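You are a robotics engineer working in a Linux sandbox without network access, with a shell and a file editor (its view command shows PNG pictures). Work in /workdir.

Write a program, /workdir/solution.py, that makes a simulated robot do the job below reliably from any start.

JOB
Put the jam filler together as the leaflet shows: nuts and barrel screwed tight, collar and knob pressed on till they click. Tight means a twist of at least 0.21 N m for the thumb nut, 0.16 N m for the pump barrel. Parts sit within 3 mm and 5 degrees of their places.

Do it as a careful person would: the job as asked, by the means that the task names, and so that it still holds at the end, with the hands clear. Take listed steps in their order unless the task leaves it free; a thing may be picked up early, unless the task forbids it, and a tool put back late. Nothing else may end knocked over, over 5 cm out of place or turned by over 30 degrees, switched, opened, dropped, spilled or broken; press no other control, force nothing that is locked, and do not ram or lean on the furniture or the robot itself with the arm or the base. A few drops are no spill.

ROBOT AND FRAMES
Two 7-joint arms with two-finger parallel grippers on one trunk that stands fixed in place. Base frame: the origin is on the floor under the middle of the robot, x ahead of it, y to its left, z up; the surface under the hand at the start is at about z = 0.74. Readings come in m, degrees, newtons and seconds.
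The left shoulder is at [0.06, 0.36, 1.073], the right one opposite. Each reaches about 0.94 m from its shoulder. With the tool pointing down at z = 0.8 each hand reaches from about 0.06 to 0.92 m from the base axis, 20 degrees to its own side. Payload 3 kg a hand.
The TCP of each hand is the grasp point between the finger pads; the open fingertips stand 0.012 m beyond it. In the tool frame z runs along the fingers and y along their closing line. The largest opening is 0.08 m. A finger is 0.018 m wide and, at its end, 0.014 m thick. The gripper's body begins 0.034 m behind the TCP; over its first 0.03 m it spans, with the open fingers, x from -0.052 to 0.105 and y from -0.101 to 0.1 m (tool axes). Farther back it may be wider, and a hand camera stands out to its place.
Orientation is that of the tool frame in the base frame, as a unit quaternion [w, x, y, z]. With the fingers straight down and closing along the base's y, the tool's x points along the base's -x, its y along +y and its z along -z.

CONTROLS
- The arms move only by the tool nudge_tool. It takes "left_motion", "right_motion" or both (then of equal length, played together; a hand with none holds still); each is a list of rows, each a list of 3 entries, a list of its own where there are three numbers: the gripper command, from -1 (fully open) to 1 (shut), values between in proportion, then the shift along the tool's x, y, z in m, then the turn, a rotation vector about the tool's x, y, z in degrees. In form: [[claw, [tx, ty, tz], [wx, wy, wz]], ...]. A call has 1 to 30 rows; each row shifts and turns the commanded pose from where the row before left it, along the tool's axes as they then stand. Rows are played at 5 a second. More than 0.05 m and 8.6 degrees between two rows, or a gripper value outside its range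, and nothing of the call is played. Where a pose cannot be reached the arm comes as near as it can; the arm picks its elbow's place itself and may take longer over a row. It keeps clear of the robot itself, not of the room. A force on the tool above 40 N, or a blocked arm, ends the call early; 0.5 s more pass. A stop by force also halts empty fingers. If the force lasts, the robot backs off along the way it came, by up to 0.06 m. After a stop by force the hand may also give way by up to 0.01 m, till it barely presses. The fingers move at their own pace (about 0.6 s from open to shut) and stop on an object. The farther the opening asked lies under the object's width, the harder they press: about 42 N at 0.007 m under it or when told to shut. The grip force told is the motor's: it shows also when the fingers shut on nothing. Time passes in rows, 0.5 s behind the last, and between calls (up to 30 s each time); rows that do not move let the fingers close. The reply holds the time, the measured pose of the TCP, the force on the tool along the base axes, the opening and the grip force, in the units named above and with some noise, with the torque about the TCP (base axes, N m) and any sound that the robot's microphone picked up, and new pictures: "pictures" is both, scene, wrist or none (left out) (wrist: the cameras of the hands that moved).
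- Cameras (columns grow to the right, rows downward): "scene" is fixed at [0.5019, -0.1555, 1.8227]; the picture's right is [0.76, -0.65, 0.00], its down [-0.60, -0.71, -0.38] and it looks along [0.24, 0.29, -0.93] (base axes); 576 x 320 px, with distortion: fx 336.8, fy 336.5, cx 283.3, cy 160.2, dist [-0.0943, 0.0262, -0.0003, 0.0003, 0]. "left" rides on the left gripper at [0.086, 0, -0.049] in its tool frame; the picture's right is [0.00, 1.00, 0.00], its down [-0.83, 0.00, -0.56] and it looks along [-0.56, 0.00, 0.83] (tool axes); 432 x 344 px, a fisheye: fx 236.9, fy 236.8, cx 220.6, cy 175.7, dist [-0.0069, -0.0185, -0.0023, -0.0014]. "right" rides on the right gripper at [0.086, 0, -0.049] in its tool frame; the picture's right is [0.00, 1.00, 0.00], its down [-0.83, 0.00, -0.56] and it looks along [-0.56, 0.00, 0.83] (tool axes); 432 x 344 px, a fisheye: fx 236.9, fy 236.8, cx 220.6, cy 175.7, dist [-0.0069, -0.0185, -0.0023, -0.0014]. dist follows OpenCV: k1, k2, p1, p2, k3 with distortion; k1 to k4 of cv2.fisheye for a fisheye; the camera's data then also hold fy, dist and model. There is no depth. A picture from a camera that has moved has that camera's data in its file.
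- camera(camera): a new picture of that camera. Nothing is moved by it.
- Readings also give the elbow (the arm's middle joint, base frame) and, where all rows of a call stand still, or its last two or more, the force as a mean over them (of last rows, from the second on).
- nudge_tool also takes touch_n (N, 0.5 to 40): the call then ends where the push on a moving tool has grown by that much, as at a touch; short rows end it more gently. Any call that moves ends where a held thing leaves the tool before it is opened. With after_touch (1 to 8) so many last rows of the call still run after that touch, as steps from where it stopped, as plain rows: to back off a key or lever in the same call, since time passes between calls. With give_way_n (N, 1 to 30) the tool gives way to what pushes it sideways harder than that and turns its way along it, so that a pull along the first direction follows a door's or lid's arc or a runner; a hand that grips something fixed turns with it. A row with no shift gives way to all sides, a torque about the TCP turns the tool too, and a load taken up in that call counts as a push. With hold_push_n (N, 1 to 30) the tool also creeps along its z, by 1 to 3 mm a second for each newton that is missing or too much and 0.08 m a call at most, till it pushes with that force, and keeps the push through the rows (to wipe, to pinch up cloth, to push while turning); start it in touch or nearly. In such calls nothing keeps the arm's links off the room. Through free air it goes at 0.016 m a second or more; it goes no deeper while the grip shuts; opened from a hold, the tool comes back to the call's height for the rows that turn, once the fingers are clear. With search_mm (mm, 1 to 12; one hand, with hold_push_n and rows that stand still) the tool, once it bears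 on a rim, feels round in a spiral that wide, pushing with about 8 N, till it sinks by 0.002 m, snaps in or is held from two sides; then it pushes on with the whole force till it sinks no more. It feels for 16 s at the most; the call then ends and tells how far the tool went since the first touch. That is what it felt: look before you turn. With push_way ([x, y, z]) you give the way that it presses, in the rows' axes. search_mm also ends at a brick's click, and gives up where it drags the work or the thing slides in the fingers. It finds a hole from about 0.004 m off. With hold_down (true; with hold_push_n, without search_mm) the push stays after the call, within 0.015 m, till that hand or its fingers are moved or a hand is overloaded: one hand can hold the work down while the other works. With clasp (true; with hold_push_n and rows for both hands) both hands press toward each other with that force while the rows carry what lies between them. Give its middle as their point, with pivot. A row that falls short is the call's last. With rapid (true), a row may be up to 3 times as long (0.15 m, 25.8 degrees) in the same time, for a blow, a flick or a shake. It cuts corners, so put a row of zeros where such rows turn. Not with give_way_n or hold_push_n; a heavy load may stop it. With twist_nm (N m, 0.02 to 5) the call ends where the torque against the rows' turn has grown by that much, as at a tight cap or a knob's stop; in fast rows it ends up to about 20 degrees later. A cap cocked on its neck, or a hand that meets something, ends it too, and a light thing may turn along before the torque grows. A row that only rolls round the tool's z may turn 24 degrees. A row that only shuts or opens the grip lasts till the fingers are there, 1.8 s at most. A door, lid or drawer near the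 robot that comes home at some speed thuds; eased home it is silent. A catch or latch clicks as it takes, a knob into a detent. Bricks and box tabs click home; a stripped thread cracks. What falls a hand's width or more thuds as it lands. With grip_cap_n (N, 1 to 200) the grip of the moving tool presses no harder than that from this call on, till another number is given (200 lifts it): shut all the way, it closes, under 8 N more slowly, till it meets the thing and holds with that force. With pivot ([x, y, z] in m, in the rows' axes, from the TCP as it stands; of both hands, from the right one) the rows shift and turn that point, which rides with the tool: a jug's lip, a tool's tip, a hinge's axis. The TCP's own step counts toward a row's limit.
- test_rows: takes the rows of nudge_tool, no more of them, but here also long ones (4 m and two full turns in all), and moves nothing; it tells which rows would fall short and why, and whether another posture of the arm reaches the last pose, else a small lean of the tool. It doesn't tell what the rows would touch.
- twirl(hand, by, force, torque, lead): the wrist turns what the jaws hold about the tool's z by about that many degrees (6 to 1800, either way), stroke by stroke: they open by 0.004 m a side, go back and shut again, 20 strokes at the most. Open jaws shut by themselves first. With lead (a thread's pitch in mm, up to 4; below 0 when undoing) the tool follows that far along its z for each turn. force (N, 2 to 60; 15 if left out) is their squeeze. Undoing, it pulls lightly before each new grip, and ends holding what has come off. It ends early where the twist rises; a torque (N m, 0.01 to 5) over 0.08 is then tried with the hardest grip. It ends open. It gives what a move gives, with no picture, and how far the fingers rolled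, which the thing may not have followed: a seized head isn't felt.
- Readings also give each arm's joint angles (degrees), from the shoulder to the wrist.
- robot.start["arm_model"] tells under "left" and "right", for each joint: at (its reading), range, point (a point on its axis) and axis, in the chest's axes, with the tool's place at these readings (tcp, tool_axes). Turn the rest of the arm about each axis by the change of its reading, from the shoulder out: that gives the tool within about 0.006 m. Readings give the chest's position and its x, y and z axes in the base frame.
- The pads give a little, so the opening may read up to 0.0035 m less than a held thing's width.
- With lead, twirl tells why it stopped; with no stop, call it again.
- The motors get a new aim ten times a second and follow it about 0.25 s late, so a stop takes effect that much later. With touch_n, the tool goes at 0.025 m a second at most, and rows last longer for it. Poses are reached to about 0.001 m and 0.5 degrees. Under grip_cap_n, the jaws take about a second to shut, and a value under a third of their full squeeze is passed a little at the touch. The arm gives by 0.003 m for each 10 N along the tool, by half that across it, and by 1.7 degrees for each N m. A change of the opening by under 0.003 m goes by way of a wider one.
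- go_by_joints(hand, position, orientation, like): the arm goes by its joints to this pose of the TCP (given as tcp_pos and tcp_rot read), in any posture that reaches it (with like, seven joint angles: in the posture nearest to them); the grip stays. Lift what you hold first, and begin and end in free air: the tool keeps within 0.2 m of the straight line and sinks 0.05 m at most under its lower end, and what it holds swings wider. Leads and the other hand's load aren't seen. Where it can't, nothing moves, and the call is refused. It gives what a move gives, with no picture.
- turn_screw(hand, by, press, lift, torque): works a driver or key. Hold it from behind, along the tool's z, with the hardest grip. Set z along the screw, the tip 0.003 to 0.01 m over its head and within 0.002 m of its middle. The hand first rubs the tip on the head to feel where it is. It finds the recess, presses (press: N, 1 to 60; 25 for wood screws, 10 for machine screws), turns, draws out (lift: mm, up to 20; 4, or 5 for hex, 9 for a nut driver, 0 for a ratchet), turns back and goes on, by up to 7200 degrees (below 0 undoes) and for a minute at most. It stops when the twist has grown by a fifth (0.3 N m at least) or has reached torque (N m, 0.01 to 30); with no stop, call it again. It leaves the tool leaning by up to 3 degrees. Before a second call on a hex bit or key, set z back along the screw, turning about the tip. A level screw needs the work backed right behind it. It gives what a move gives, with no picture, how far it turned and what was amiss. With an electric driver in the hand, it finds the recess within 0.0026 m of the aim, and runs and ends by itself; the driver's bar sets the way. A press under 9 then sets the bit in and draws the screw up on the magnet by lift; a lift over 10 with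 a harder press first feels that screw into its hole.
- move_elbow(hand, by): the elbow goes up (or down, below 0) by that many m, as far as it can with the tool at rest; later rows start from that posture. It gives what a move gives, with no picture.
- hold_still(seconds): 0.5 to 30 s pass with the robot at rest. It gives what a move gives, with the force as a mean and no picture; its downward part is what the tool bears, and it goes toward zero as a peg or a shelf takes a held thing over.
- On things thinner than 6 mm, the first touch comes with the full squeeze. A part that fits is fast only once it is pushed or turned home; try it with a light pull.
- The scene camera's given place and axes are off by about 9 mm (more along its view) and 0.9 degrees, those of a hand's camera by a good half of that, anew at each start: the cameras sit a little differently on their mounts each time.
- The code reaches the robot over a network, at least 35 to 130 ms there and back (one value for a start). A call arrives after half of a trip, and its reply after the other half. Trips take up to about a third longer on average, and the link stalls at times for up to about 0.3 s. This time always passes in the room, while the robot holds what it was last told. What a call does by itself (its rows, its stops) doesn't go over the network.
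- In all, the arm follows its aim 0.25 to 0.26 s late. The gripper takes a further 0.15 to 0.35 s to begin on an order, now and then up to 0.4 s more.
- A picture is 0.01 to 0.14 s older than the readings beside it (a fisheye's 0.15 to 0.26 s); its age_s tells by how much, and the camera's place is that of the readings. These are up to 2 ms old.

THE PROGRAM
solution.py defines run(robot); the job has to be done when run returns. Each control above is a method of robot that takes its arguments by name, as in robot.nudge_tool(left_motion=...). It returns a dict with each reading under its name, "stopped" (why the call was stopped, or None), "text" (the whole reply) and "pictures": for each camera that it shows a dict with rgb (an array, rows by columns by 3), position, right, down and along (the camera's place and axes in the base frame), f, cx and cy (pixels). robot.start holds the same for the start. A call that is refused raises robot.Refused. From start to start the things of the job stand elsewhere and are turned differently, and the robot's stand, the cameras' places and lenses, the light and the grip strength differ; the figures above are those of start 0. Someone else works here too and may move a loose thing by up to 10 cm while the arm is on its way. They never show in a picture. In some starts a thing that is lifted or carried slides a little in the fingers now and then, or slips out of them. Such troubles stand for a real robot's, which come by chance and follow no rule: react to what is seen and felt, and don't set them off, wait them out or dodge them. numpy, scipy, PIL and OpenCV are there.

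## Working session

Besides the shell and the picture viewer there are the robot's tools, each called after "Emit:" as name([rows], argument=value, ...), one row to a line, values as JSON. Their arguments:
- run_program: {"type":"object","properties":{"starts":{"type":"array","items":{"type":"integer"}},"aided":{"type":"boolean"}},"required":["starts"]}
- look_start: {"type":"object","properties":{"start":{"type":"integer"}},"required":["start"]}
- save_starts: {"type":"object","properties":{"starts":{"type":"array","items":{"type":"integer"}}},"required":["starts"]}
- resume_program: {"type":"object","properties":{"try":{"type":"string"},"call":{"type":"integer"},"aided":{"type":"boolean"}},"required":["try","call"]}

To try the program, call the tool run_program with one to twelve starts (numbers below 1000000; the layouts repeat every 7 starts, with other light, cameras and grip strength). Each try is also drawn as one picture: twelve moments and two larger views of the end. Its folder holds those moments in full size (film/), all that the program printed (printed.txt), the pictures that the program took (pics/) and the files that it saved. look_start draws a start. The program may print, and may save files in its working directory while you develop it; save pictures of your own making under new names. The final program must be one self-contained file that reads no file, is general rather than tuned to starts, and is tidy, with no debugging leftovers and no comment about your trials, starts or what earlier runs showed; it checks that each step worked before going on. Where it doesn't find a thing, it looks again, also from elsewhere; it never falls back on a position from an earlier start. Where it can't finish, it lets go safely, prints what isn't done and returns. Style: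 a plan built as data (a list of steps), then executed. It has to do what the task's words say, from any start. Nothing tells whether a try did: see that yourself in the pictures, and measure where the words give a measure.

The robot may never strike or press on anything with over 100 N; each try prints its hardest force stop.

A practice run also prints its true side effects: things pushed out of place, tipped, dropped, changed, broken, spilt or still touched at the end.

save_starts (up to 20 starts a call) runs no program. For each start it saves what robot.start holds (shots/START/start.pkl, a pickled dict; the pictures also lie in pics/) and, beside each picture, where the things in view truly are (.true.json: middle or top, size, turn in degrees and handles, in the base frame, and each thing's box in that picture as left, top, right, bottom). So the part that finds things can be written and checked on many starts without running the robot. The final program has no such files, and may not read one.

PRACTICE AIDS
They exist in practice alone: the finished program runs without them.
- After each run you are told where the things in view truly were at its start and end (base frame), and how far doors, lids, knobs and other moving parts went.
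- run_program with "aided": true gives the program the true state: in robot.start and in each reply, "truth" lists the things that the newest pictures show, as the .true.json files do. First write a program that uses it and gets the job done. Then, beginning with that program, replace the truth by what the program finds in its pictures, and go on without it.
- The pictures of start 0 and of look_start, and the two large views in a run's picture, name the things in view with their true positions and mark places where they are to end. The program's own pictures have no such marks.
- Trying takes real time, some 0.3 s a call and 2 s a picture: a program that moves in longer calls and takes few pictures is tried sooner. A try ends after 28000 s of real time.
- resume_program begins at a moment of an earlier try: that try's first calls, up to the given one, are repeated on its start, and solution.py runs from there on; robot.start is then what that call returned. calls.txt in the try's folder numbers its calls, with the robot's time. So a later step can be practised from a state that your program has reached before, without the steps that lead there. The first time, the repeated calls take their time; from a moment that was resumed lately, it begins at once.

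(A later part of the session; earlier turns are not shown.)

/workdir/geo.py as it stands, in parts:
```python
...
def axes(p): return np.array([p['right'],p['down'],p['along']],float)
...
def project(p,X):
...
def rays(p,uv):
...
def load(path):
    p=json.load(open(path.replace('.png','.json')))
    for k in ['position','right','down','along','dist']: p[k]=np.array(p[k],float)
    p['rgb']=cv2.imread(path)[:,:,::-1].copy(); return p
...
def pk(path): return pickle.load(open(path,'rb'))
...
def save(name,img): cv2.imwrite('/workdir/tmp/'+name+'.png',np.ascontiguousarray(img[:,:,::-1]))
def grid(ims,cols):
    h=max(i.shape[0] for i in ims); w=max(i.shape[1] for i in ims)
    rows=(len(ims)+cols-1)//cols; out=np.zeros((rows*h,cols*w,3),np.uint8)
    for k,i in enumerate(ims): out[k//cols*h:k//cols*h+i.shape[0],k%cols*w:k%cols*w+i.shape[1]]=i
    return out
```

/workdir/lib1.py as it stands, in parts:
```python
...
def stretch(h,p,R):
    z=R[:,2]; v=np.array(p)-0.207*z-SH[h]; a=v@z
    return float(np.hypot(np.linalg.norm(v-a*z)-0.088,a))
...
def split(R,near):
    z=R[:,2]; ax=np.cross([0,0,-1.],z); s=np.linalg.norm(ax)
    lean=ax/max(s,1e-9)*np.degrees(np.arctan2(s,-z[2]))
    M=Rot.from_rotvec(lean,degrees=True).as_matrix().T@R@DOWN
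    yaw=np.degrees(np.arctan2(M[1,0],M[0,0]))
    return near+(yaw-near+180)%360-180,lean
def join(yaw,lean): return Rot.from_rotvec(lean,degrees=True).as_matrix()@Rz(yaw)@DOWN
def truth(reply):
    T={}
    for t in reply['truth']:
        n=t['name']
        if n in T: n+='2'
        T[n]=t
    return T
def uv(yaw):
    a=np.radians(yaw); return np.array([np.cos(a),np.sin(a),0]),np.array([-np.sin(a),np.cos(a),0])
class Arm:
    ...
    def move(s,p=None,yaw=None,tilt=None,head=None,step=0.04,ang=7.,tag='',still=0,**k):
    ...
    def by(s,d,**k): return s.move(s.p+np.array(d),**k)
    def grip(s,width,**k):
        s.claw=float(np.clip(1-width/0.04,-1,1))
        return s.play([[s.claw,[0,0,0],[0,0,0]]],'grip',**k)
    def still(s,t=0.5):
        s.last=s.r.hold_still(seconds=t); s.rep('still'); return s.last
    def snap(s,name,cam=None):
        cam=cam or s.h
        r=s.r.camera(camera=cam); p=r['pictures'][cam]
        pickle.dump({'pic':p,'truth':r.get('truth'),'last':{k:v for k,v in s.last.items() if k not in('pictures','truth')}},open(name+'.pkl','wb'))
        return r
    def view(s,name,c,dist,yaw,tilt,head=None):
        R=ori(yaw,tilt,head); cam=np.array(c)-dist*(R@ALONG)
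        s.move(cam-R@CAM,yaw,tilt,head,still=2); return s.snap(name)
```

View /workdir/tmp/a.png

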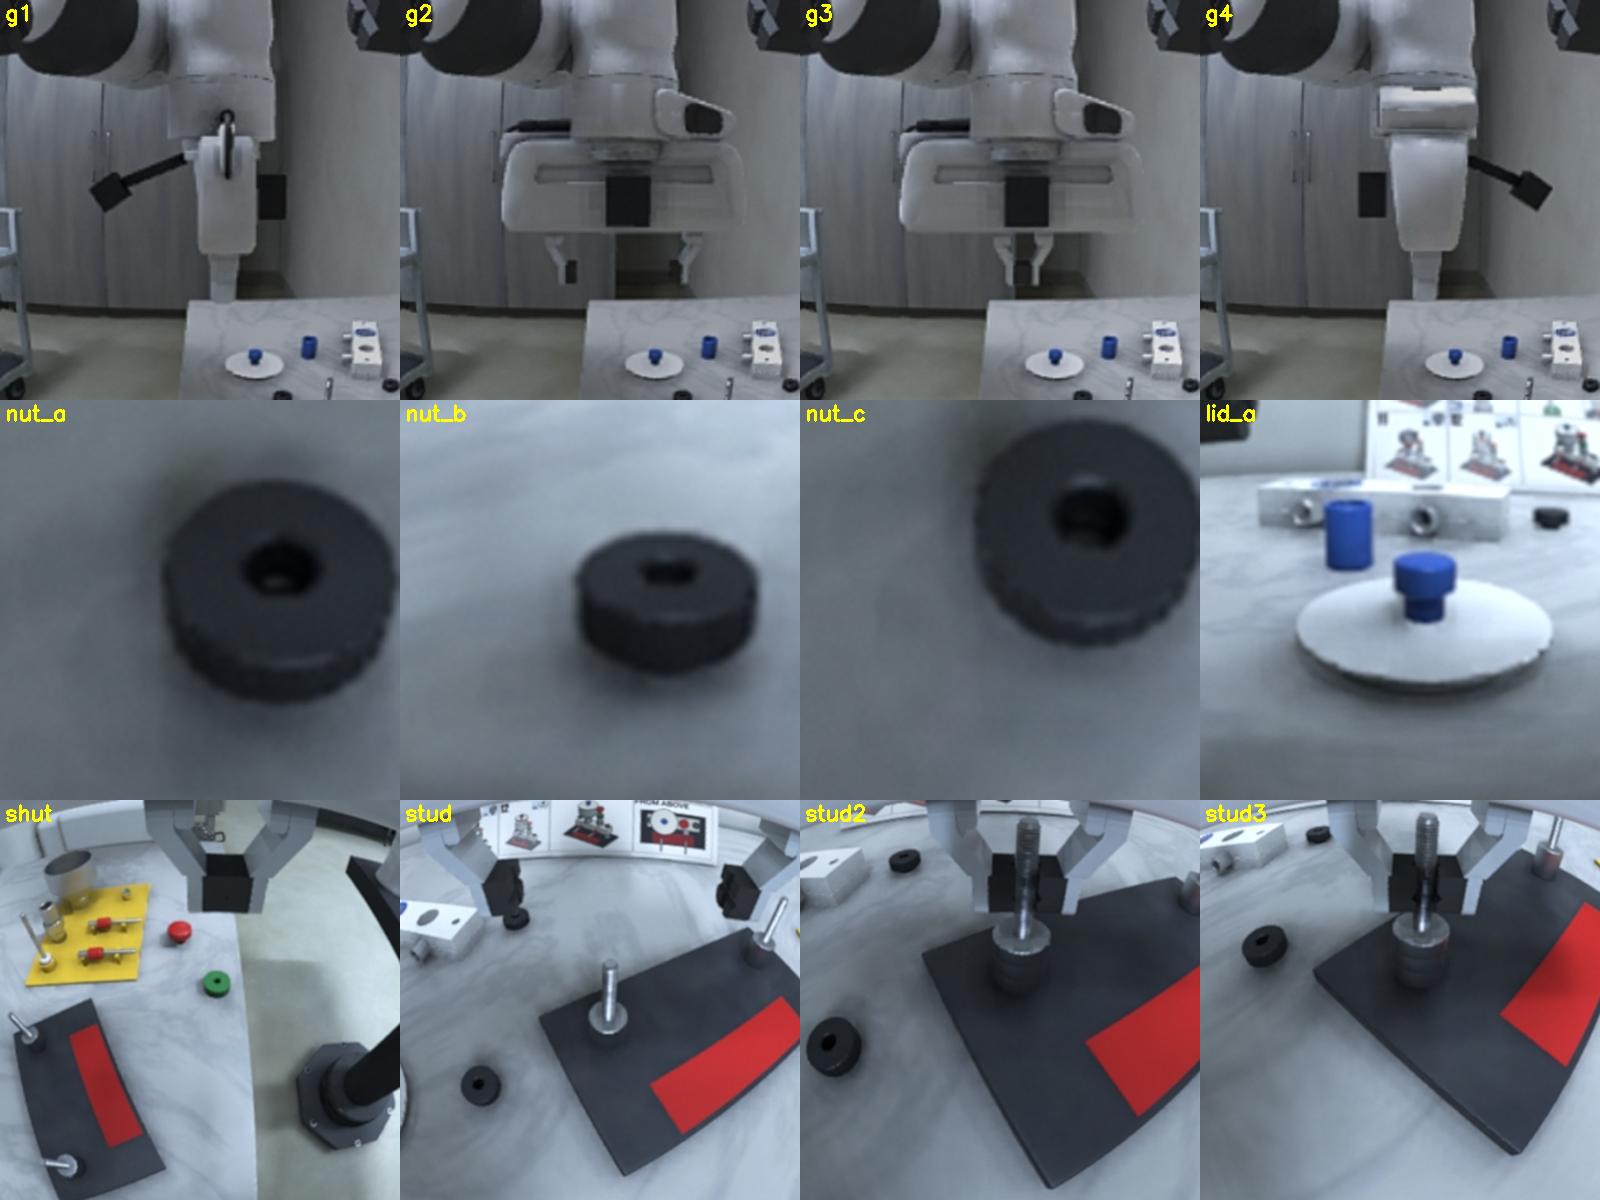

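```bash
cd /workdir
cat > meas.py <<'EOF'
from geo import *
from scipy.spatial import ConvexHull
from scipy.optimize import least_squares
def ring(r,z,x=0,y=0,n=48):
    a=np.arange(n)*2*np.pi/n; return np.c_[x+r*np.cos(a),y+r*np.sin(a),np.full(n,z)]
def lathe(prof,x=0,y=0): return np.vstack([ring(r,z,x,y) for r,z in prof])
def box(x0,x1,y0,y1,z0,z1): return np.array([[x,y,z] for x in(x0,x1) for y in(y0,y1) for z in(z0,z1)],float)
def along_y(P,x,z): return np.c_[P[:,0]+x,P[:,2],P[:,1]+z]
def feat(rgb,c):
    R,G,B=rgb[...,0],rgb[...,1],rgb[...,2]
    return {'red':R-(G+B)/2,'green':G-(R+B)/2-(R+G+B)/6,'blue':(B-R)-(R+G+B)/6,'yellow':(R+G)/2-B,'dark':-(R+G+B)/3,'light':(R+G+B)/3,'notblue':R-B}[c]
def corrected(p,c):
    q=dict(p); A=axes(p); q['position']=p['position']+A.T@(np.array(c[:3])*1e-3)
    A=(A.T@Rot.from_rotvec(c[3:],degrees=True).as_matrix()).T
    q['right'],q['down'],q['along']=A; return q
def place(P,x,y,yaw,z=740): return (P@Rot.from_euler('z',yaw,degrees=True).as_matrix().T+[x,y,z])*1e-3
def planes(P):
    try: return np.unique(ConvexHull(P).equations.round(7),axis=0)
    except Exception: return None
def hits(pl,eye,X):
    d=X-eye; a=d@pl[:,:3].T; b=-(pl[:,:3]@eye+pl[:,3])
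    with np.errstate(all='ignore'): t=b/a
    tin=np.where(a<0,t,-9).max(1); tout=np.where(a>0,t,9).min(1)
    return tin,tout
def samples(p,pieces,reach,step=2.5):
    eye=p['position']; out=[]; pls=[planes(P) for P,c in pieces]
    img=cv2.GaussianBlur(p['rgb'].astype(np.float32),(0,0),0.5)
    for k,(P,c) in enumerate(pieces):
        if c is None: continue
        d=P-eye; w=d.mean(0); w/=np.linalg.norm(w); a=np.cross(p['down'],w); a/=np.linalg.norm(a); b=np.cross(w,a)
        q=np.c_[d@a,d@b]/(d@w)[:,None]*237
        h=cv2.convexHull(q.astype(np.float32),returnPoints=False).ravel(); h2=np.roll(h,-1)
        L=np.linalg.norm(q[h2]-q[h],axis=1); cs=np.r_[0,np.cumsum(L)]
        s=np.arange(step/2,cs[-1],step); i=np.searchsorted(cs,s)-1; f=(s-cs[i])/L[i]; i0,i1=h[i],h2[i]
        X=P[i0]+(P[i1]-P[i0])*f[:,None]; u=project(p,X); t=project(p,X+(P[i1]-P[i0])*1e-3)-u; t/=np.linalg.norm(t,axis=1)[:,None]
        n=np.c_[t[:,1],-t[:,0]]
        ok=(u[:,0]>8)&(u[:,0]<424)&(u[:,1]>8)&(u[:,1]<336)
        dist=np.linalg.norm(X-eye,axis=1)
        for off in(0,2.0):
            Y=eye+rays(p,u+n*off)*dist[:,None]
            for j,pl in enumerate(pls):
                if j==k or pl is None: continue
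                tin,tout=hits(pl,eye,Y); same=pieces[j][1]==c and pls[k] is not None
                ok&=~((tin<tout)&((tin<0.98)|same))
        g=np.arange(-reach-1,reach+1.01,0.5); U=(u[:,None]+g[None,:,None]*n[:,None]).astype(np.float32)
        prof=cv2.remap(img,U[...,0],U[...,1],cv2.INTER_CUBIC)
        if c=='any': D=np.linalg.norm(prof[:,:-2]-prof[:,2:],axis=2)/1.7
        else: F=feat(prof,c); D=F[:,:-2]-F[:,2:]
        m=D[:,1:-1].argmax(1)+1; r=np.arange(len(m)); y0,y1,y2=D[r,m-1],D[r,m],D[r,m+1]
        ok&=(y1>2.5)&(y1>=y0)&(y1>=y2)
        off=g[m+1]+0.25*(y0-y2)/np.minimum(y0-2*y1+y2,-1e-6)
        out.append((k,i0[ok],i1[ok],f[ok],(u+n*off[:,None])[ok],n[ok],np.minimum(1,y1[ok]/12)))
    return out
def fit(views,build,P,free,reaches=(8,5,3,2,2),verbose=True):
    """views: list of (pic,camkey,tag); build(P,tag)->pieces"""
    P=dict(P)
    def cam(P,v): return corrected(v[0],[P[v[1]+s] for s in('x','y','z','a','b','c')])
    for reach in reaches:
        S=[samples(cam(P,v),build(P,v[2]),reach) for v in views]
        def res(x,reg=True):
            Q=dict(P); Q.update(zip(free,x)); R=[]
            for v,s in zip(views,S):
                c=cam(Q,v); pcs=build(Q,v[2])
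                for k,i0,i1,f,u,n,w in s:
                    A=pcs[k][0]; R.append(w*((project(c,A[i0]+(A[i1]-A[i0])*f[:,None])-u)*n).sum(1))
            return np.concatenate(R+([0.05*(x-x0)] if reg else []))
        x0=np.array([P[k] for k in free],float)
        r=least_squares(res,x0,loss='cauchy',f_scale=max(0.3,reach/5),max_nfev=8,diff_step=None)
        P.update(zip(free,r.x))
    if verbose:
        e=res(r.x,False); sd=np.sqrt(np.diag(np.linalg.pinv(r.jac.T@r.jac)))*0.3
        print('n',len(e),'med',np.median(abs(e)).round(3),' '.join(f'{k}={P[k]:.2f}({s:.2f})' for k,s in zip(free,sd)))
    return P
def draw(v,build,P,size=480,pad=12):
    c=corrected(v[0],[P[v[1]+s] for s in('x','y','z','a','b','c')]); pcs=build(P,v[2])
    S=samples(c,pcs,2,step=1.5); U=[project(c,pcs[k][0][i0]+(pcs[k][0][i1]-pcs[k][0][i0])*f[:,None]) for k,i0,i1,f,u,n,w in S]
    U=np.vstack(U); al=np.vstack([project(c,A) for A,col in pcs if col]); lo=np.maximum(al.min(0),0); hi=np.minimum(al.max(0),[432,344]); m=(lo+hi)/2; half=(hi-lo).max()/2+pad; k=size/2/half
    M=np.array([[-k,0,size/2+k*m[0]],[0,-k,size/2+k*m[1]]]); im=cv2.warpAffine(v[0]['rgb'],M,(size,size),flags=cv2.INTER_CUBIC)
    for q in U@M[:,:2].T+M[:,2]: cv2.circle(im,tuple((q*16).astype(int)),12,(0,255,255),-1,cv2.LINE_AA,4)
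    return im
def V(run,n,tag=None):
    import glob
    p=pk(glob.glob(f'/workdir/runs/{run}_*/{n}.pkl')[0])['pic']; return p
CAM0={h+s:0. for h in 'LR' for s in 'xyzabc'}
EOF
cat > m1.py <<'EOF'
from meas import *
def build(P,tag):
    pcs=[(box(-120,120,-65,65,0,P['t']),'dark'),(box(-P['mu'],P['mu'],P['mv0'],P['mv1'],P['t']+.2,P['t']+.2),'red')]
    for s in(-1,1):
        pcs+=[(lathe([(P['pr'],P['t']),(P['pr'],P['pz'])],s*P['su'],P['sv']),None),(ring(P['pr'],P['pz']+.01,s*P['su'],P['sv']),'light'),(lathe([(4,P['pz']),(4,88),(3,89)],s*P['su'],P['sv']),'any')]
    return [(place(A,P['x'],P['y'],P['yaw']),c) for A,c in pcs]
views=[(V('004',n),'L',None) for n in['base_a','base_b','base_c']]+[(V('005','shut'),'L',None)]
P=dict(CAM0,x=757,y=166,yaw=-62,t=8,mu=75,mv0=-61,mv1=-20,pr=11,pz=35,su=82,sv=24)
P=fit(views,build,P,['Lx','Ly','Lz','La','Lb','Lc'],(14,10,6))
P=fit(views,build,P,['Lx','Ly','Lz','La','Lb','Lc','x','y','yaw','t','mu','mv0','mv1','pr','pz','su','sv'],(8,6,4,3,2,2))
save('a',grid([draw(v,build,P,640) for v in views],2))
json.dump(P,open('tmp/P.json','w'))
EOF
time python3 m1.py
```

```text
n 1987 med 0.434 Lx=9.28(0.07) Ly=-5.94(0.07) Lz=-3.39(0.04) La=-1.02(0.02) Lb=-0.19(0.02) Lc=0.35(0.01)
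n 1947 med 0.275 Lx=9.61(0.13) Ly=-3.75(0.13) Lz=-4.92(0.09) La=-0.85(0.03) Lb=0.05(0.03) Lc=-0.22(0.02) x=757.39(0.03) y=167.42(0.03) yaw=-61.25(0.04) t=9.82(0.08) mu=75.67(0.06) mv0=-61.09(0.05) mv1=-20.04(0.05) pr=12.13(0.05) pz=37.45(0.14) su=82.67(0.06) sv=25.06(0.06)
real	0m11.282s
user	0m15.230s
sys	0m0.361s
```

View /workdir/tmp/a.png

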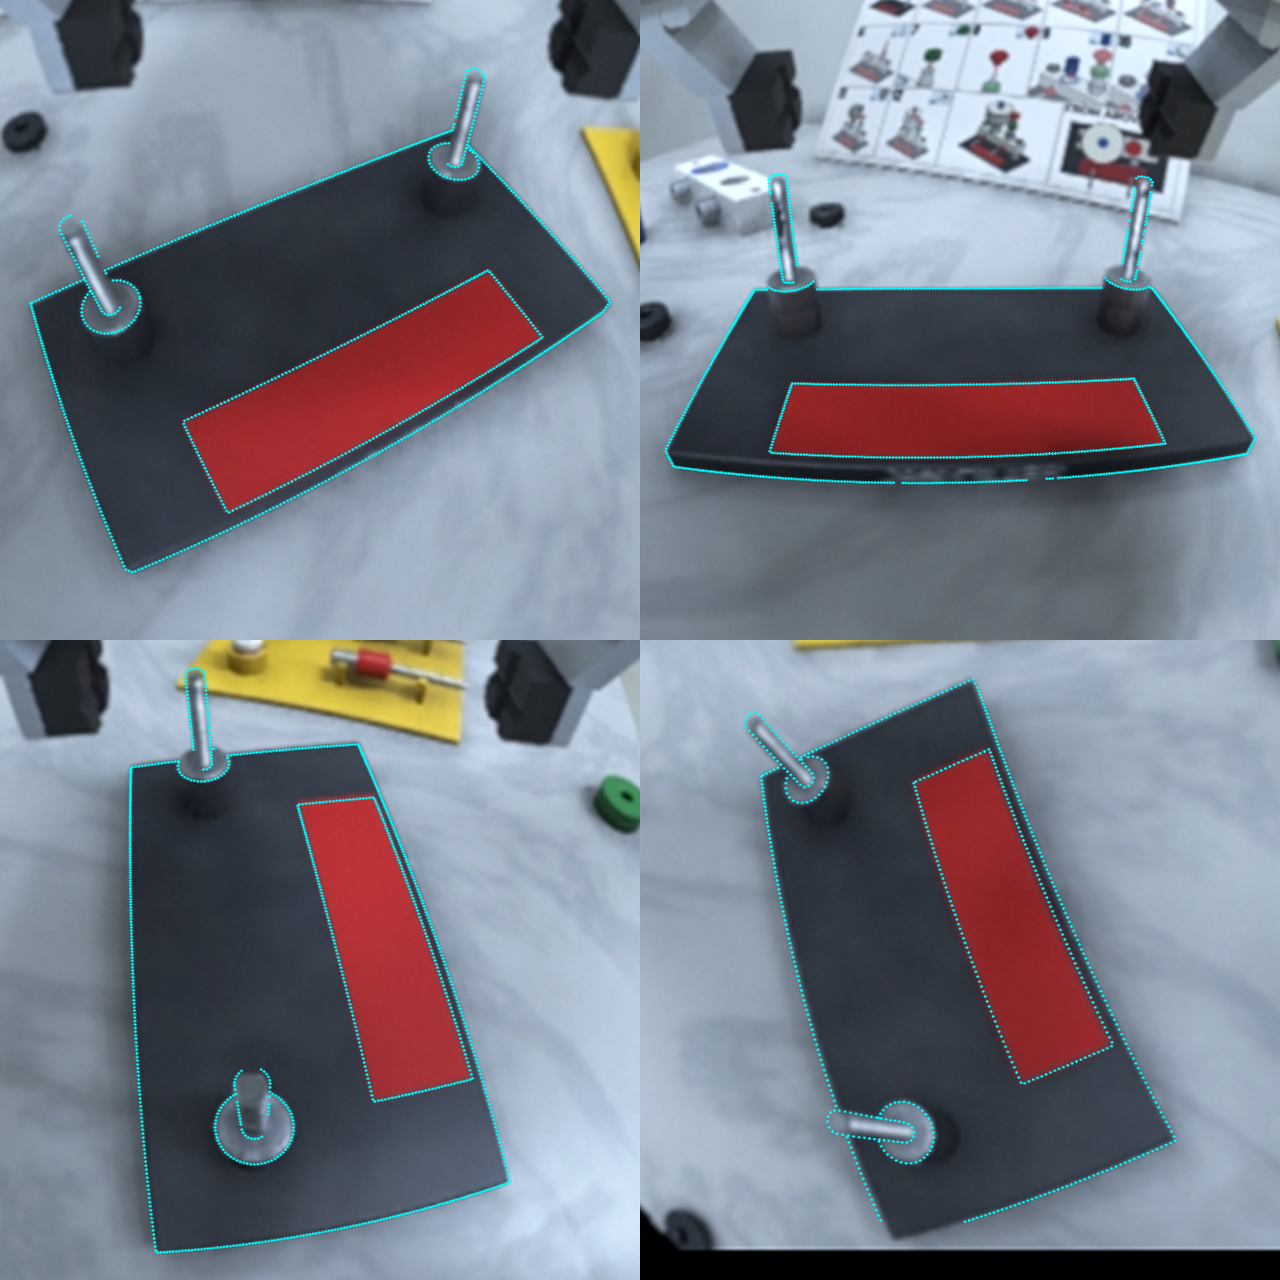

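```bash
cd /workdir; python3 - <<'EOF'
import re
s=open('meas.py').read()
s=s.replace("def corrected(p,c):\n    q=dict(p);","def camof(P,v):\n    q=corrected(v[0],[P[v[1]+s] for s in 'xyzabc'])\n    q['f']=q['f']*(1+P.get(v[1]+'f',0)/100); q['fy']=q['fy']*(1+(P.get(v[1]+'f',0)+P.get(v[1]+'g',0))/100); q['cx']+=P.get(v[1]+'u',0); q['cy']+=P.get(v[1]+'v',0); q['dist']=q['dist']+[P.get(v[1]+'k',0)/100,0,0,0]\n    return q\ndef corrected(p,c):\n    q=dict(p);")
s=s.replace("def cam(P,v): return corrected(v[0],[P[v[1]+s] for s in('x','y','z','a','b','c')])","cam=camof")
s=s.replace("c=corrected(v[0],[P[v[1]+s] for s in('x','y','z','a','b','c')]); pcs","c=camof(P,v); pcs")
s=s.replace("x0=np.array([P[k] for k in free],float)","x0=np.array([P.get(k,0) for k in free],float)")
s=s.replace("""        r=least_squares(res,x0,loss='cauchy',f_scale=max(0.3,reach/5),max_nfev=8,diff_step=None)
        P.update(zip(free,r.x))""","""        x=x0.copy(); e=res(x); J=np.stack([(res(x+0.01*d)-e)/0.01 for d in np.eye(len(x))],1); dx=np.zeros(len(x))
        for it in range(12):
            w=1/(1+((e+J@dx)/(max(0.35,reach/5)*(3 if it<2 else 1)))**2); H=J.T@(J*w[:,None]); dx=-np.linalg.solve(H,J.T@(w*e))
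        x=x+dx; P.update(zip(free,x))""")
s=s.replace("e=res(r.x,False); sd=np.sqrt(np.diag(np.linalg.pinv(r.jac.T@r.jac)))*0.3","e=res(x,False); sd=np.sqrt(np.diag(np.linalg.pinv(H)))*0.3")
open('meas.py','w').write(s)
EOF
cat >> m1.py <<'EOF'
G=['x','y','yaw','t','mu','mv0','mv1','pr','pz','su','sv']
print('intrinsics')
P2=fit(views,build,P,['Lx','Ly','Lz','La','Lb','Lc','Lf','Lg','Lu','Lv','Lk']+G,(4,3,2,2,2))
print('per view')
for v in views:
    fit([v],build,P,['Lx','Ly','Lz','La','Lb','Lc'],(4,3,2,2))
EOF
time python3 m1.py
```

```text
n 1989 med 0.44 Lx=9.28(0.06) Ly=-5.94(0.06) Lz=-3.38(0.03) La=-1.02(0.01) Lb=-0.19(0.01) Lc=0.35(0.01)
n 1950 med 0.276 Lx=9.65(0.09) Ly=-3.73(0.09) Lz=-4.92(0.07) La=-0.84(0.02) Lb=0.04(0.02) Lc=-0.22(0.02) x=757.40(0.03) y=167.42(0.03) yaw=-61.25(0.03) t=9.82(0.06) mu=75.69(0.04) mv0=-61.10(0.04) mv1=-20.04(0.04) pr=12.14(0.03) pz=37.43(0.10) su=82.70(0.04) sv=25.09(0.05)
intrinsics
n 1943 med 0.217 Lx=9.79(0.12) Ly=-4.88(0.14) Lz=-4.67(0.24) La=-0.36(0.09) Lb=0.51(0.10) Lc=-0.28(0.02) Lf=0.36(0.09) Lg=0.43(0.04) Lu=2.01(0.41) Lv=-2.69(0.38) Lk=-1.56(0.08) x=757.40(0.03) y=167.34(0.03) yaw=-61.17(0.03) t=9.48(0.06) mu=75.67(0.04) mv0=-60.94(0.04) mv1=-19.93(0.04) pr=12.15(0.03) pz=36.82(0.11) su=82.63(0.04) sv=25.14(0.05)
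per view
n 506 med 0.168 Lx=8.97(0.21) Ly=-4.99(0.28) Lz=-5.05(0.07) La=-1.19(0.06) Lb=0.14(0.04) Lc=0.00(0.02)
n 549 med 0.197 Lx=9.46(0.20) Ly=-3.20(0.13) Lz=-5.36(0.06) La=-0.71(0.03) Lb=0.10(0.04) Lc=-0.17(0.02)
n 539 med 0.147 Lx=9.26(0.12) Ly=-1.74(0.14) Lz=-4.66(0.05) La=-0.34(0.03) Lb=0.15(0.03) Lc=-0.24(0.02)
n 346 med 0.16 Lx=5.46(0.53) Ly=-0.11(0.49) Lz=-3.75(0.36) La=-0.10(0.07) Lb=0.56(0.09) Lc=0.17(0.07)
real	0m6.823s
user	0m6.696s
sys	0m0.235s
```

```bash
cd /workdir; cat > t4.py <<'EOF'
def run(robot):
    L=Arm(robot,'left'); R=Arm(robot,'right'); T=truth(robot.start)
    c=np.array(T['filler base']['centre']); c[2]=0.75
    k=0
    for yaw,tilt,head,dist,off in [(0,0,0,.3,[0,0,0]),(0,0,0,.3,[0,.1,0]),(0,0,0,.3,[-.08,-.06,0]),(0,0,0,.23,[-.02,0,0]),(0,20,0,.28,[0,0,0]),(40,10,-10,.26,[0,0,0]),(80,10,-10,.26,[0,0,0]),(-40,10,-10,.26,[0,0,0]),(-90,10,-10,.26,[0,0,0]),(-140,20,-10,.26,[0,0,0]),(-180,25,-10,.24,[0,0,0]),(-180,34,-10,.22,[0,0,0]),(-90,25,90,.23,[-.03,0,0]),(0,0,0,.3,[0,0,0])]:
        L.view(f'L{k}',c+off,dist,yaw,tilt,head); k+=1
    B=T['filler base']; u,v=uv(B['yaw']); s=np.array(B['centre'])-0.082*u+0.025*v; s[2]=0.88
    L.move(s,0,0,still=2); L.by([0,0,-0.07],step=0.02); L.grip(0)
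    L.by([-0.06,0.02,0],step=0.008); L.grip(0.08); L.by([0,0,0.08])
    r=L.snap('after1'); B=truth(r)['filler base']; print(B); u,v=uv(B['yaw']); s=np.array(B['centre'])+0.082*u+0.025*v; s[2]=0.88
    L.move(s,-20,15,still=2); L.by([0,0,-0.07],step=0.02); L.grip(0)
    L.by([-0.08,0.0,0],step=0.008); L.grip(0.08); L.by([0,0,0.08])
    r=L.snap('after2'); B=truth(r)['filler base']; print(B)
    # block by its socket
    B=T['pump block']; u,v=uv(B['yaw']); s=np.array(B['centre'])+0.045*u-0.024*v; s[2]=0.83
    L.move(s+[-0.02,0,0.05],B['yaw']+90,15); L.move(s); L.grip(0.04); L.snap('blk0'); L.by([0,0,-0.07],step=0.01); L.snap('blk1'); L.grip(0); L.still(1)
    L.by([0,0,0.005],step=0.002); L.still(1); L.by([0,0,0.015],step=0.002); L.still(1); r=L.snap('blk2'); print(truth(r)['pump block']); L.by([0,0,-0.02],step=0.004); L.grip(0.04); L.by([0,0,0.1])
EOF
cat lib1.py t4.py > solution.py
```

```text
(no output)
```

Emit:
run_program(starts=[0], aided=true)

```text
start 0: the program ran to its end; ended at 81 s after 58 calls; force stops 0; side effects: none; picture: runs/006_start0/film.png
truly, at the start (base frame, m): filler base middle [0.794, 0.173, 0.784], turned -75.0 degrees; pump block middle [0.916, 0.46, 0.756], turned -106.0 degrees; jam nozzle middle [0.758, -0.077, 0.762], turned -89.0 degrees; jam nozzle middle [0.759, -0.147, 0.762], turned -89.0 degrees; valve cage middle [0.774, 0.525, 0.758], turned -105.0 degrees; valve ball middle [0.754, -0.237, 0.759], turned -89.0 degrees; jam hopper middle [0.849, -0.23, 0.796], turned -89.0 degrees; hopper lid middle [0.679, 0.439, 0.757], turned -79.0 degrees; piston middle [0.861, -0.07, 0.802], turned -89.0 degrees; thumb nut middle [0.647, 0.26, 0.747], turned -58.0 degrees; thumb nut middle [0.741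, 0.343, 0.747], turned -86.0 degrees; pump barrel middle [0.862, -0.135, 0.783], turned -89.0 degrees; barrel collar middle [0.611, 0.09, 0.748], turned -74.0 degrees; pump knob middle [0.658, -0.091, 0.755], turned -86.0 degrees; draining board middle [0.808, -0.161, 0.752], turned -89.0 degrees
truly, at the end (base frame, m): filler base middle [0.695, 0.201, 0.784], turned -75.0 degrees; pump block middle [0.923, 0.408, 0.756], turned -109.0 degrees; jam nozzle middle [0.758, -0.077, 0.762], turned -89.0 degrees; jam nozzle middle [0.759, -0.147, 0.762], turned -89.0 degrees; valve cage middle [0.774, 0.525, 0.758], turned -105.0 degrees; valve ball middle [0.754, -0.237, 0.759], turned -89.0 degrees; jam hopper middle [0.849, -0.23, 0.796], turned -89.0 degrees; hopper lid middle [0.679, 0.439, 0.757], turned -79.0 degrees; piston middle [0.861, -0.07, 0.802], turned -89.0 degrees; thumb nut middle [0.6, 0.252, 0.747], turned 1.0 degrees; thumb nut middle [0.74, 0.345, 0.747], turned -91.0 degrees; pump barrel middle [0.862, -0.135, 0.783], turned -89.0 degrees; barrel collar middle [0.611, 0.09, 0.748], turned -74.0 degrees; pump knob middle [0.658, -0.091, 0.755], turned -86.0 degrees; jam filler leaflet middle [1.118, 0.249, 0.873], turned -94.0 degrees; draining board middle [0.808, -0.161, 0.752], turned -89.0 degrees
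.13   0.8096] e [ 1.6 -0.4 -0.4] [0.07 0.06 0.15] F [1.5, 2.1, -0.4] M [-0.09, 0.03, 0.04] w 0.0072 42.0 
  56.7 move l p [0.7405 0.1288 0.8097] e [ 1.9 -1.6 -0.3] [-0.04 -0.05 -0.1 ] F [7.9, -4.7, 1.1] M [-0.01, -0.25, -0.02] w 0.0073 42.1 
  58.8 grip l p [0.7403 0.1287 0.8097] e [ 1.7 -1.7 -0.3] [-0.02 -0.05 -0.22] F [0.0, 0.3, 0.3] M [0.0, 0.0, -0.02] w 0.0801 0.0 
  59.8 move l p [0.7371 0.1307 0.8903] e [-1.5  0.3  0.3] [-0.02 -0.05 -0.22] F [1.1, 0.2, 0.1] M [-0.02, -0.03, 0.0] w 0.0801 0.1 
{'name': 'filler base', 'centre': [0.695, 0.201, 0.784], 'size': [0.24, 0.13, 0.089], 'yaw': -75.0, 'tilt': 0, 'foot_top_z': [0.74, 0.829]}
  62.1 move l p [0.8602 0.4225 0.88  ] e [-0.3 -0.9  0. ] [-0.06 -0.09 -0.36] F [0.5, 0.1, 0.1] M [0.04, -0.01, 0.01] w 0.0801 0.2 
  63.2 move l p [0.8796 0.423  0.8306] e [-0.9 -0.4  0.6] [ 0.05 -0.1  -0.35] F [0.1, 0.4, 0.4] M [0.01, -0.01, 0.02] w 0.0801 0.1 
  64.6 grip l p [0.8794 0.4228 0.83  ] e [-1.1 -0.6  0. ] [ 0.04 -0.1  -0.24] F [0.5, -0.5, -0.5] M [0.02, 0.04, -0.02] w 0.0399 0.1 
  66.7 move l p [0.8802 0.4227 0.758 ] e [-0.3 -0.7 -2. ] [ 0.05  0.02 -0.22] F [0.4, 0.3, -0.5] M [0.05, -0.06, 0.04] w 0.0399 0.2 
  68.1 grip l p [0.8798 0.4226 0.7579] e [-0.7 -0.8 -2.1] [ 0.05  0.01 -0.24] F [0.5, -0.4, -0.4] M [-0.03, 0.02, 0.01] w 0.0 32.5 
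  69.7 still l p [0.8798 0.4226 0.7579] e [-0.7 -0.8 -2.1] [ 0.04 -0.1  -0.24] F [0.4, 0.3, 0.2] M [0.03, -0.01, 0.0] w 0.0 32.4 
  70.9 move l p [0.8803 0.4224 0.7634] e [-0.2 -1.  -1.6] [ 0.04 -0.1  -0.24] F [-0.2, 0.8, -0.1] M [0.0, 0.02, 0.03] w 0.0 32.6 
  72.5 still l p [0.8803 0.4224 0.7633] e [-0.2 -1.  -1.7] [ 0.04 -0.1  -0.24] F [-0.3, 0.9, -0.1] M [-0.03, 0.02, -0.03] w 0.0 32.4 
  74.7 move l p [0.8805 0.4224 0.7792] e [-0.  -1.  -0.8] [ 0.04 -0.1  -0.24] F [0.0, -1.0, -0.2] M [0.02, 0.02, -0.02] w 0.0 32.1 
  76.3 still l p [0.8804 0.4224 0.779 ] e [-0.1 -1.  -1. ] [ 0.04 -0.1  -0.24] F [-0.2, -0.8, -0.9] M [0.0, -0.01, 0.01] w 0.0 32.5 
{'name': 'pump block', 'centre': [0.923, 0.408, 0.756], 'size': [0.19, 0.066, 0.032], 'yaw': -109.0, 'tilt': 0, 'foot_top_z': [0.74, 0.772]}
  78.2 move l p [0.8796 0.4221 0.7583] e [-0.9 -1.3 -1.7] [ 0.05  0.01 -0.24] F [0.0, -0.6, 0.4] M [-0.01, 0.0, 0.0] w 0.0 32.0 
  79.4 grip l p [0.8798 0.4222 0.7585] e [-0.7 -1.2 -1.5] [ 0.05  0.01 -0.24] F [0.1, -0.4, 0.2] M [0.02, 0.04, 0.02] w 0.04 0.1 
  80.6 move l p [0.8815 0.4229 0.8578] e [ 1.  -0.5 -2.2] [ 0.17  0.01 -0.21] F [0.6, -0.3, -1.7] M [-0.01, -0.02, -0.01] w 0.04 0.1
```

```bash
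cd /workdir; tail -32 runs/006_start0/printed.txt | sed 's/stops so far.*//' | cut -c1-200 | head -20
```

```text
  27.6 move l p [0.7761 0.1841 0.9061] e [-0.1 -0.7  0.2] [0.06 0.01 0.01] F [0.3, -0.4, -0.3] M [0.0, -0.03, 0.0] w 0.0799 0.1 
  29.1 move l p [0.752  0.1858 0.8817] e [-0.2 -1.2  0.7] [-0.16  0.13  0.06] F [0.7, 0.5, -0.3] M [-0.05, -0.02, 0.01] w 0.0799 0.1 
  34.2 move l p [0.7637 0.1515 0.8974] e [-0.3 -1.   1.1] [0.08 0.08 0.02] F [0.4, -0.5, 0.3] M [0.02, 0.0, 0.0] w 0.0799 0.0 
  38.7 move l p [0.7111 0.1718 0.9491] e [-0.3 -1.2 -0. ] [ 0.    0.   -0.23] F [-0.2, 0.1, 0.6] M [0.01, -0.02, -0.03] w 0.0799 0.1 
  40.6 move l p [0.7982 0.2573 0.8788] e [ 1.3 -1.4 -1.2] [ 0.    0.   -0.23] F [-0.2, 0.0, -0.1] M [-0.02, 0.02, 0.01] w 0.0799 0.0 
  42.0 move l p [0.7976 0.2573 0.8098] e [ 0.7 -1.4 -0.2] [ 0.11  0.11 -0.23] F [0.3, -0.4, -0.4] M [0.03, -0.01, 0.0] w 0.0799 0.0 
  43.6 grip l p [0.7974 0.2584 0.81  ] e [ 0.5 -0.3  0. ] [ 0.    0.   -0.11] F [-0.4, 1.7, 0.0] M [-0.01, 0.0, 0.05] w 0.0074 42.4 
  45.9 move l p [0.7385 0.2736 0.8103] e [ 1.6 -5.1  0.3] [ 0.   -0.23 -0.34] F [7.8, -6.0, 0.2] M [0.02, -0.06, -0.06] w 0.0073 42.1 
  47.9 grip l p [0.7384 0.2736 0.8102] e [ 1.5 -5.1  0.2] [ 0.   -0.23 -0.34] F [-0.5, 0.0, -0.2] M [0.04, 0.01, 0.0] w 0.0796 0.0 
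  48.9 move l p [0.7384 0.2789 0.8897] e [ 1.5  0.2 -0.3] [ 0.   -0.23 -0.34] F [-0.2, 0.5, 0.3] M [-0.04, 0.04, -0.02] w 0.0796 0.0 
{'name': 'filler base', 'centre': [0.757, 0.19, 0.784], 'size': [0.24, 0.13, 0.089], 'yaw': -61.0, 'tilt': 0, 'foot_top_z': [0.74, 0.829]}
  51.0 move l p [0.819  0.1305 0.8773] e [ 0.4  0.1 -2.7] [0.2  0.04 0.05] F [-0.1, -0.2, 0.1] M [-0.05, 0.01, -0.03] w 0.0796 0.0 
  52.4 move l p [0.8198 0.1289 0.8096] e [ 1.2 -1.5 -0.4] [0.2  0.04 0.05] F [0.1, -0.1, 0.3] M [-0.03, -0.04, 0.0] w 0.0796 0.1 
  54.0 grip l p [0.8202 0.13   0.8096] e [ 1.6 -0.4 -0.4] [0.07 0.06 0.15] F [1.5, 2.1, -0.4] M [-0.09, 0.03, 0.04] w 0.0072 42.0 
  56.7 move l p [0.7405 0.1288 0.8097] e [ 1.9 -1.6 -0.3] [-0.04 -0.05 -0.1 ] F [7.9, -4.7, 1.1] M [-0.01, -0.25, -0.02] w 0.0073 42.1 
  58.8 grip l p [0.7403 0.1287 0.8097] e [ 1.7 -1.7 -0.3] [-0.02 -0.05 -0.22] F [0.0, 0.3, 0.3] M [0.0, 0.0, -0.02] w 0.0801 0.0 
  59.8 move l p [0.7371 0.1307 0.8903] e [-1.5  0.3  0.3] [-0.02 -0.05 -0.22] F [1.1, 0.2, 0.1] M [-0.02, -0.03, 0.0] w 0.0801 0.1 
{'name': 'filler base', 'centre': [0.695, 0.201, 0.784], 'size': [0.24, 0.13, 0.089], 'yaw': -75.0, 'tilt': 0, 'foot_top_z': [0.74, 0.829]}
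  62.1 move l p [0.8602 0.4225 0.88  ] e [-0.3 -0.9  0. ] [-0.06 -0.09 -0.36] F [0.5, 0.1, 0.1] M [0.04, -0.01, 0.01] w 0.0801 0.2 
  63.2 move l p [0.8796 0.423  0.8306] e [-0.9 -0.4  0.6] [ 0.05 -0.1  -0.35] F [0.1, 0.4, 0.4] M [0.01, -0.01, 0.02] w 0.0801 0.1 
```

```bash
cd /workdir; python3 -c "
from geo import *
for n in ['L13','after1','after2','blk0','blk1']:
    d=pk('runs/006_start0/'+n+'.pkl'); print(n,[t['centre'] for t in d['truth'] if 'block' in t['name']])
"
cat > m2.py <<'EOF'
from meas import *
def build(P,tag):
    pcs=[(box(-P['hu'],P['hu'],-P['hv'],P['hv'],0,P['t']),'dark'),(box(-P['mu'],P['mu'],P['mv0'],P['mv1'],P['t']+.2,P['t']+.2),'red')]
    for s in(-1,1):
        pcs+=[(lathe([(P['pr'],P['t']),(P['pr'],P['pz'])],s*P['su'],P['sv']),None),(ring(P['pr'],P['pz']+.01,s*P['su'],P['sv']),'light'),(lathe([(4,P['pz']),(4,88),(3,89)],s*P['su'],P['sv']),'any')]
    return [(place(A,P['x'],P['y'],P['yaw'],P['z']),c) for A,c in pcs]
views=[(V('006',f'L{n}'),'L',None) for n in range(14)]
P=dict(CAM0,x=794,y=173,z=740,yaw=-75,t=10,mu=75,mv0=-61,mv1=-20,pr=12,pz=37,su=82,sv=25,hu=120,hv=65)
C=['Lx','Ly','Lz','La','Lb','Lc']
P=fit(views,build,P,C+['x','y','yaw'],(14,10,6,4,2))
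G=['x','y','z','yaw','t','mu','mv0','mv1','pr','pz','su','sv','hu','hv']
P=fit(views,build,P,C+G,(3,2,2))
P2=fit(views,build,P,C+['Lf','Lg','Lu','Lv','Lk']+G,(3,2,2))
for v in views: fit([v],build,P2,['x','y','z','yaw'],(3,2,2))
EOF
time python3 m2.py
```

```text
L13 [[0.916, 0.46, 0.756]]
after1 [[0.916, 0.46, 0.756]]
after2 [[0.916, 0.46, 0.756]]
blk0 [[0.916, 0.46, 0.756]]
blk1 [[0.923, 0.408, 0.756]]
n 6534 med 0.303 Lx=0.07(0.05) Ly=0.79(0.05) Lz=0.79(0.02) La=-0.79(0.01) Lb=0.19(0.01) Lc=0.27(0.01) x=794.17(0.01) y=172.73(0.01) yaw=-75.06(0.02)
n 6551 med 0.218 Lx=-0.58(0.05) Ly=1.68(0.05) Lz=0.71(0.08) La=-0.77(0.01) Lb=0.30(0.01) Lc=0.30(0.01) x=793.52(0.01) y=172.70(0.01) z=742.64(0.06) yaw=-75.07(0.02) t=8.99(0.05) mu=75.36(0.03) mv0=-60.23(0.03) mv1=-19.72(0.02) pr=12.12(0.02) pz=36.45(0.06) su=82.07(0.03) sv=25.09(0.02) hu=119.40(0.04) hv=64.54(0.02)
n 6600 med 0.199 Lx=-0.68(0.06) Ly=1.84(0.06) Lz=2.89(0.16) La=-0.19(0.06) Lb=0.22(0.08) Lc=0.29(0.01) Lf=-0.92(0.06) Lg=0.04(0.02) Lu=-0.39(0.32) Lv=-2.22(0.23) Lk=0.11(0.11) x=793.52(0.01) y=172.66(0.01) z=742.76(0.06) yaw=-75.04(0.02) t=8.95(0.05) mu=75.37(0.03) mv0=-60.23(0.03) mv1=-19.74(0.02) pr=12.12(0.02) pz=36.54(0.06) su=82.01(0.03) sv=25.00(0.02) hu=119.52(0.04) hv=64.55(0.03)
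n 422 med 0.138 x=793.68(0.05) y=172.60(0.04) z=742.89(0.08) yaw=-75.05(0.02)
n 386 med 0.185 x=793.59(0.06) y=172.71(0.05) z=742.81(0.11) yaw=-74.96(0.03)
n 345 med 0.154 x=793.52(0.10) y=172.89(0.06) z=743.30(0.12) yaw=-75.03(0.04)
n 504 med 0.146 x=793.52(0.03) y=172.60(0.03) z=742.38(0.05) yaw=-75.06(0.02)
n 432 med 0.192 x=794.03(0.07) y=173.10(0.04) z=742.14(0.07) yaw=-75.05(0.03)
n 467 med 0.18 x=793.76(0.04) y=172.82(0.04) z=742.46(0.06) yaw=-75.06(0.02)
n 493 med 0.206 x=793.81(0.03) y=172.76(0.04) z=742.43(0.07) yaw=-75.16(0.02)
n 469 med 0.228 x=793.54(0.04) y=172.91(0.03) z=742.13(0.07) yaw=-75.00(0.02)
n 480 med 0.145 x=793.66(0.02) y=172.54(0.03) z=742.84(0.06) yaw=-75.06(0.02)
n 482 med 0.217 x=793.48(0.03) y=172.42(0.03) z=743.66(0.07) yaw=-75.07(0.02)
n 542 med 0.147 x=793.62(0.02) y=172.77(0.03) z=742.95(0.05) yaw=-75.01(0.02)
n 582 med 0.122 x=793.49(0.02) y=172.61(0.03) z=742.89(0.05) yaw=-75.02(0.01)
n 556 med 0.12 x=793.49(0.02) y=172.64(0.03) z=742.69(0.05) yaw=-75.02(0.02)
n 422 med 0.144 x=793.30(0.05) y=172.65(0.04) z=742.68(0.08) yaw=-75.10(0.02)
real	0m16.911s
user	0m16.625s
sys	0m0.561s
```

```bash
cd /workdir
cat > m3.py <<'EOF'
from meas import *
def base(P):
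    pcs=[(box(-119.5,119.5,-64.5,64.5,2.6,11.7),'dark'),(box(-75.3,75.3,-60.2,-19.8,11.9,11.9),'red')]
    for s in(-1,1):
        pcs+=[(lathe([(12,12),(12,39.2)],s*82,25),None),(ring(12,39.21,s*82,25),'light'),(lathe([(4,39.2),(4,88),(3,89)],s*82,25),'any')]
    return [(place(A,P['x'],P['y'],P['yaw']),c) for A,c in pcs]
def block(P):
    h=P['bh']; w=P['bw']; l=P['bl']
    pcs=[(box(-l,l,-w,w,0,h),None),(box(-l,l,-w,w,h+.01,h+.01),'light'),(ring(P['r1'],h+.1,-P['u1']),'blue'),(ring(P['r2'],h+.1,-P['u1']),'notblue'),(ring(P['r3'],h+.1,P['u2']),'dark')]
    for s in(-1,1):
        pcs+=[(ring(P['r4'],h+.1,s*P['u3']),'dark'),(along_y(lathe([(P['sr'],-w),(P['sr'],-P['sl'])]),s*P['u4'],P['sz']),'any')]
        pcs+=[(along_y(ring(P['sb'],-P['sl']-.1),s*P['u4'],P['sz']),'any')]
    return [(place(A,P['bx'],P['by'],P['byaw']),c) for A,c in pcs]
def cage(P):
    pcs=[(lathe([(P['cr'],0),(P['cr'],P['ch'])]),'blue'),(ring(P['ci'],P['ch']+.1),'dark')]
    return [(place(A,P['cx'],P['cy'],0),c) for A,c in pcs]
def nut(P):
    pcs=[(lathe([(P['nr'],P['n0']),(P['nr'],P['nh'])]),'dark'),(ring(P['ni'],P['nh']+.1),'dark')]
    return [(place(A,P['nx'],P['ny'],0),c) for A,c in pcs]
def lid(P):
    pcs=[(lathe([(P['lr'],P['l0']),(P['lr'],P['l1'])]),'light'),(lathe([(P['kr'],P['k0']),(P['kr'],P['k1'])]),'blue'),(lathe([(P['ks'],P['l1']),(P['ks'],P['k0'])]),'blue')]
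    return [(place(A,P['lx'],P['ly'],0),c) for A,c in pcs]
def build(P,tag): return sum([globals()[t](P) for t in tag.split()],[])
views=[(V('004',n),'L',t) for n,t in[('base_a','base'),('base_b','base'),('base_c','base'),('block_a','block cage'),('block_b','block cage'),('block_c','block'),('cage_a','cage'),('cage_b','cage'),('lid_a','lid')]]+[(V('005',n),'L',t) for n,t in [('shut','base'),('nut_a','nut'),('nut_b','nut'),('nut_c','nut'),('lid_a','lid cage block'),('stud','base nut')]]
P=json.load(open('tmp/P.json'))
C=['Lx','Ly','Lz','La','Lb','Lc']
P=fit([v for v in views if v[2]=='base'],build,P,C+['x','y','yaw'],(6,4,3,2))
P.update(bx=870+9.5,by=479-3,byaw=-108,bh=32,bw=23,bl=95,r1=19,r2=14.3,r3=14.3,u1=36,u2=36,u3=82,r4=4.7,u4=45,sr=10,sl=43,sz=16,sb=7,cx=775,cy=490,cr=14,ch=37,ci=11,nx=700,ny=338,nr=14,n0=4,nh=15,ni=4.5,lx=672,ly=452,lr=50,l0=6,l1=9,kr=12,k0=22,k1=34,ks=8)
pos=['bx','by','byaw','cx','cy','nx','ny','lx','ly']
P=fit(views,build,P,pos,(6,4,3))
P=fit(views,build,P,C+['x','y','yaw']+pos+'bh bw bl r1 r2 r3 u1 u2 u3 r4 u4 sr sl sz sb cr ch ci nr n0 nh ni lr l0 l1 kr k0 k1 ks'.split(),(4,3,3,2,2))
save('a',grid([draw(v,build,P,460) for v in views[3:6]+views[6:9]+views[10:12]+views[13:14]],3))
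json.dump(P,open('tmp/P3.json','w'))
EOF
time python3 m3.py
```

```text
n 1942 med 0.208 Lx=8.83(0.08) Ly=-0.80(0.07) Lz=-4.90(0.03) La=-0.43(0.02) Lb=0.09(0.02) Lc=0.02(0.02) x=757.00(0.02) y=166.85(0.02) yaw=-61.45(0.02)
n 5359 med 0.413 bx=877.56(0.01) by=476.85(0.02) byaw=-108.25(0.02) cx=774.41(0.01) cy=490.57(0.02) nx=699.64(0.03) ny=338.18(0.02) lx=670.87(0.04) ly=453.18(0.04)
n 5404 med 0.252 Lx=9.37(0.03) Ly=-0.58(0.03) Lz=-4.95(0.03) La=-0.36(0.01) Lb=-0.07(0.01) Lc=0.06(0.01) x=756.94(0.02) y=166.63(0.02) yaw=-61.55(0.01) bx=878.37(0.02) by=476.49(0.02) byaw=-108.33(0.02) cx=774.39(0.02) cy=490.58(0.02) nx=700.02(0.05) ny=338.43(0.03) lx=671.04(0.04) ly=451.94(0.03) bh=31.61(0.03) bw=24.10(0.01) bl=95.30(0.04) r1=20.84(0.02) r2=14.59(0.02) r3=14.23(0.03) u1=36.23(0.03) u2=36.10(0.04) u3=82.15(0.06) r4=4.53(0.04) u4=45.17(0.03) sr=9.81(0.03) sl=41.90(0.05) sz=15.62(0.05) sb=7.40(0.04) cr=13.71(0.02) ch=36.17(0.04) ci=11.05(0.01) nr=14.04(0.03) n0=5.62(0.10) nh=14.16(0.07) ni=4.17(0.04) lr=49.88(0.04) l0=9.58(0.06) l1=10.64(0.06) kr=11.46(0.06) k0=22.65(0.16) k1=32.89(0.09) ks=7.46(0.08)
real	0m18.634s
user	0m17.117s
sys	0m0.499s
```

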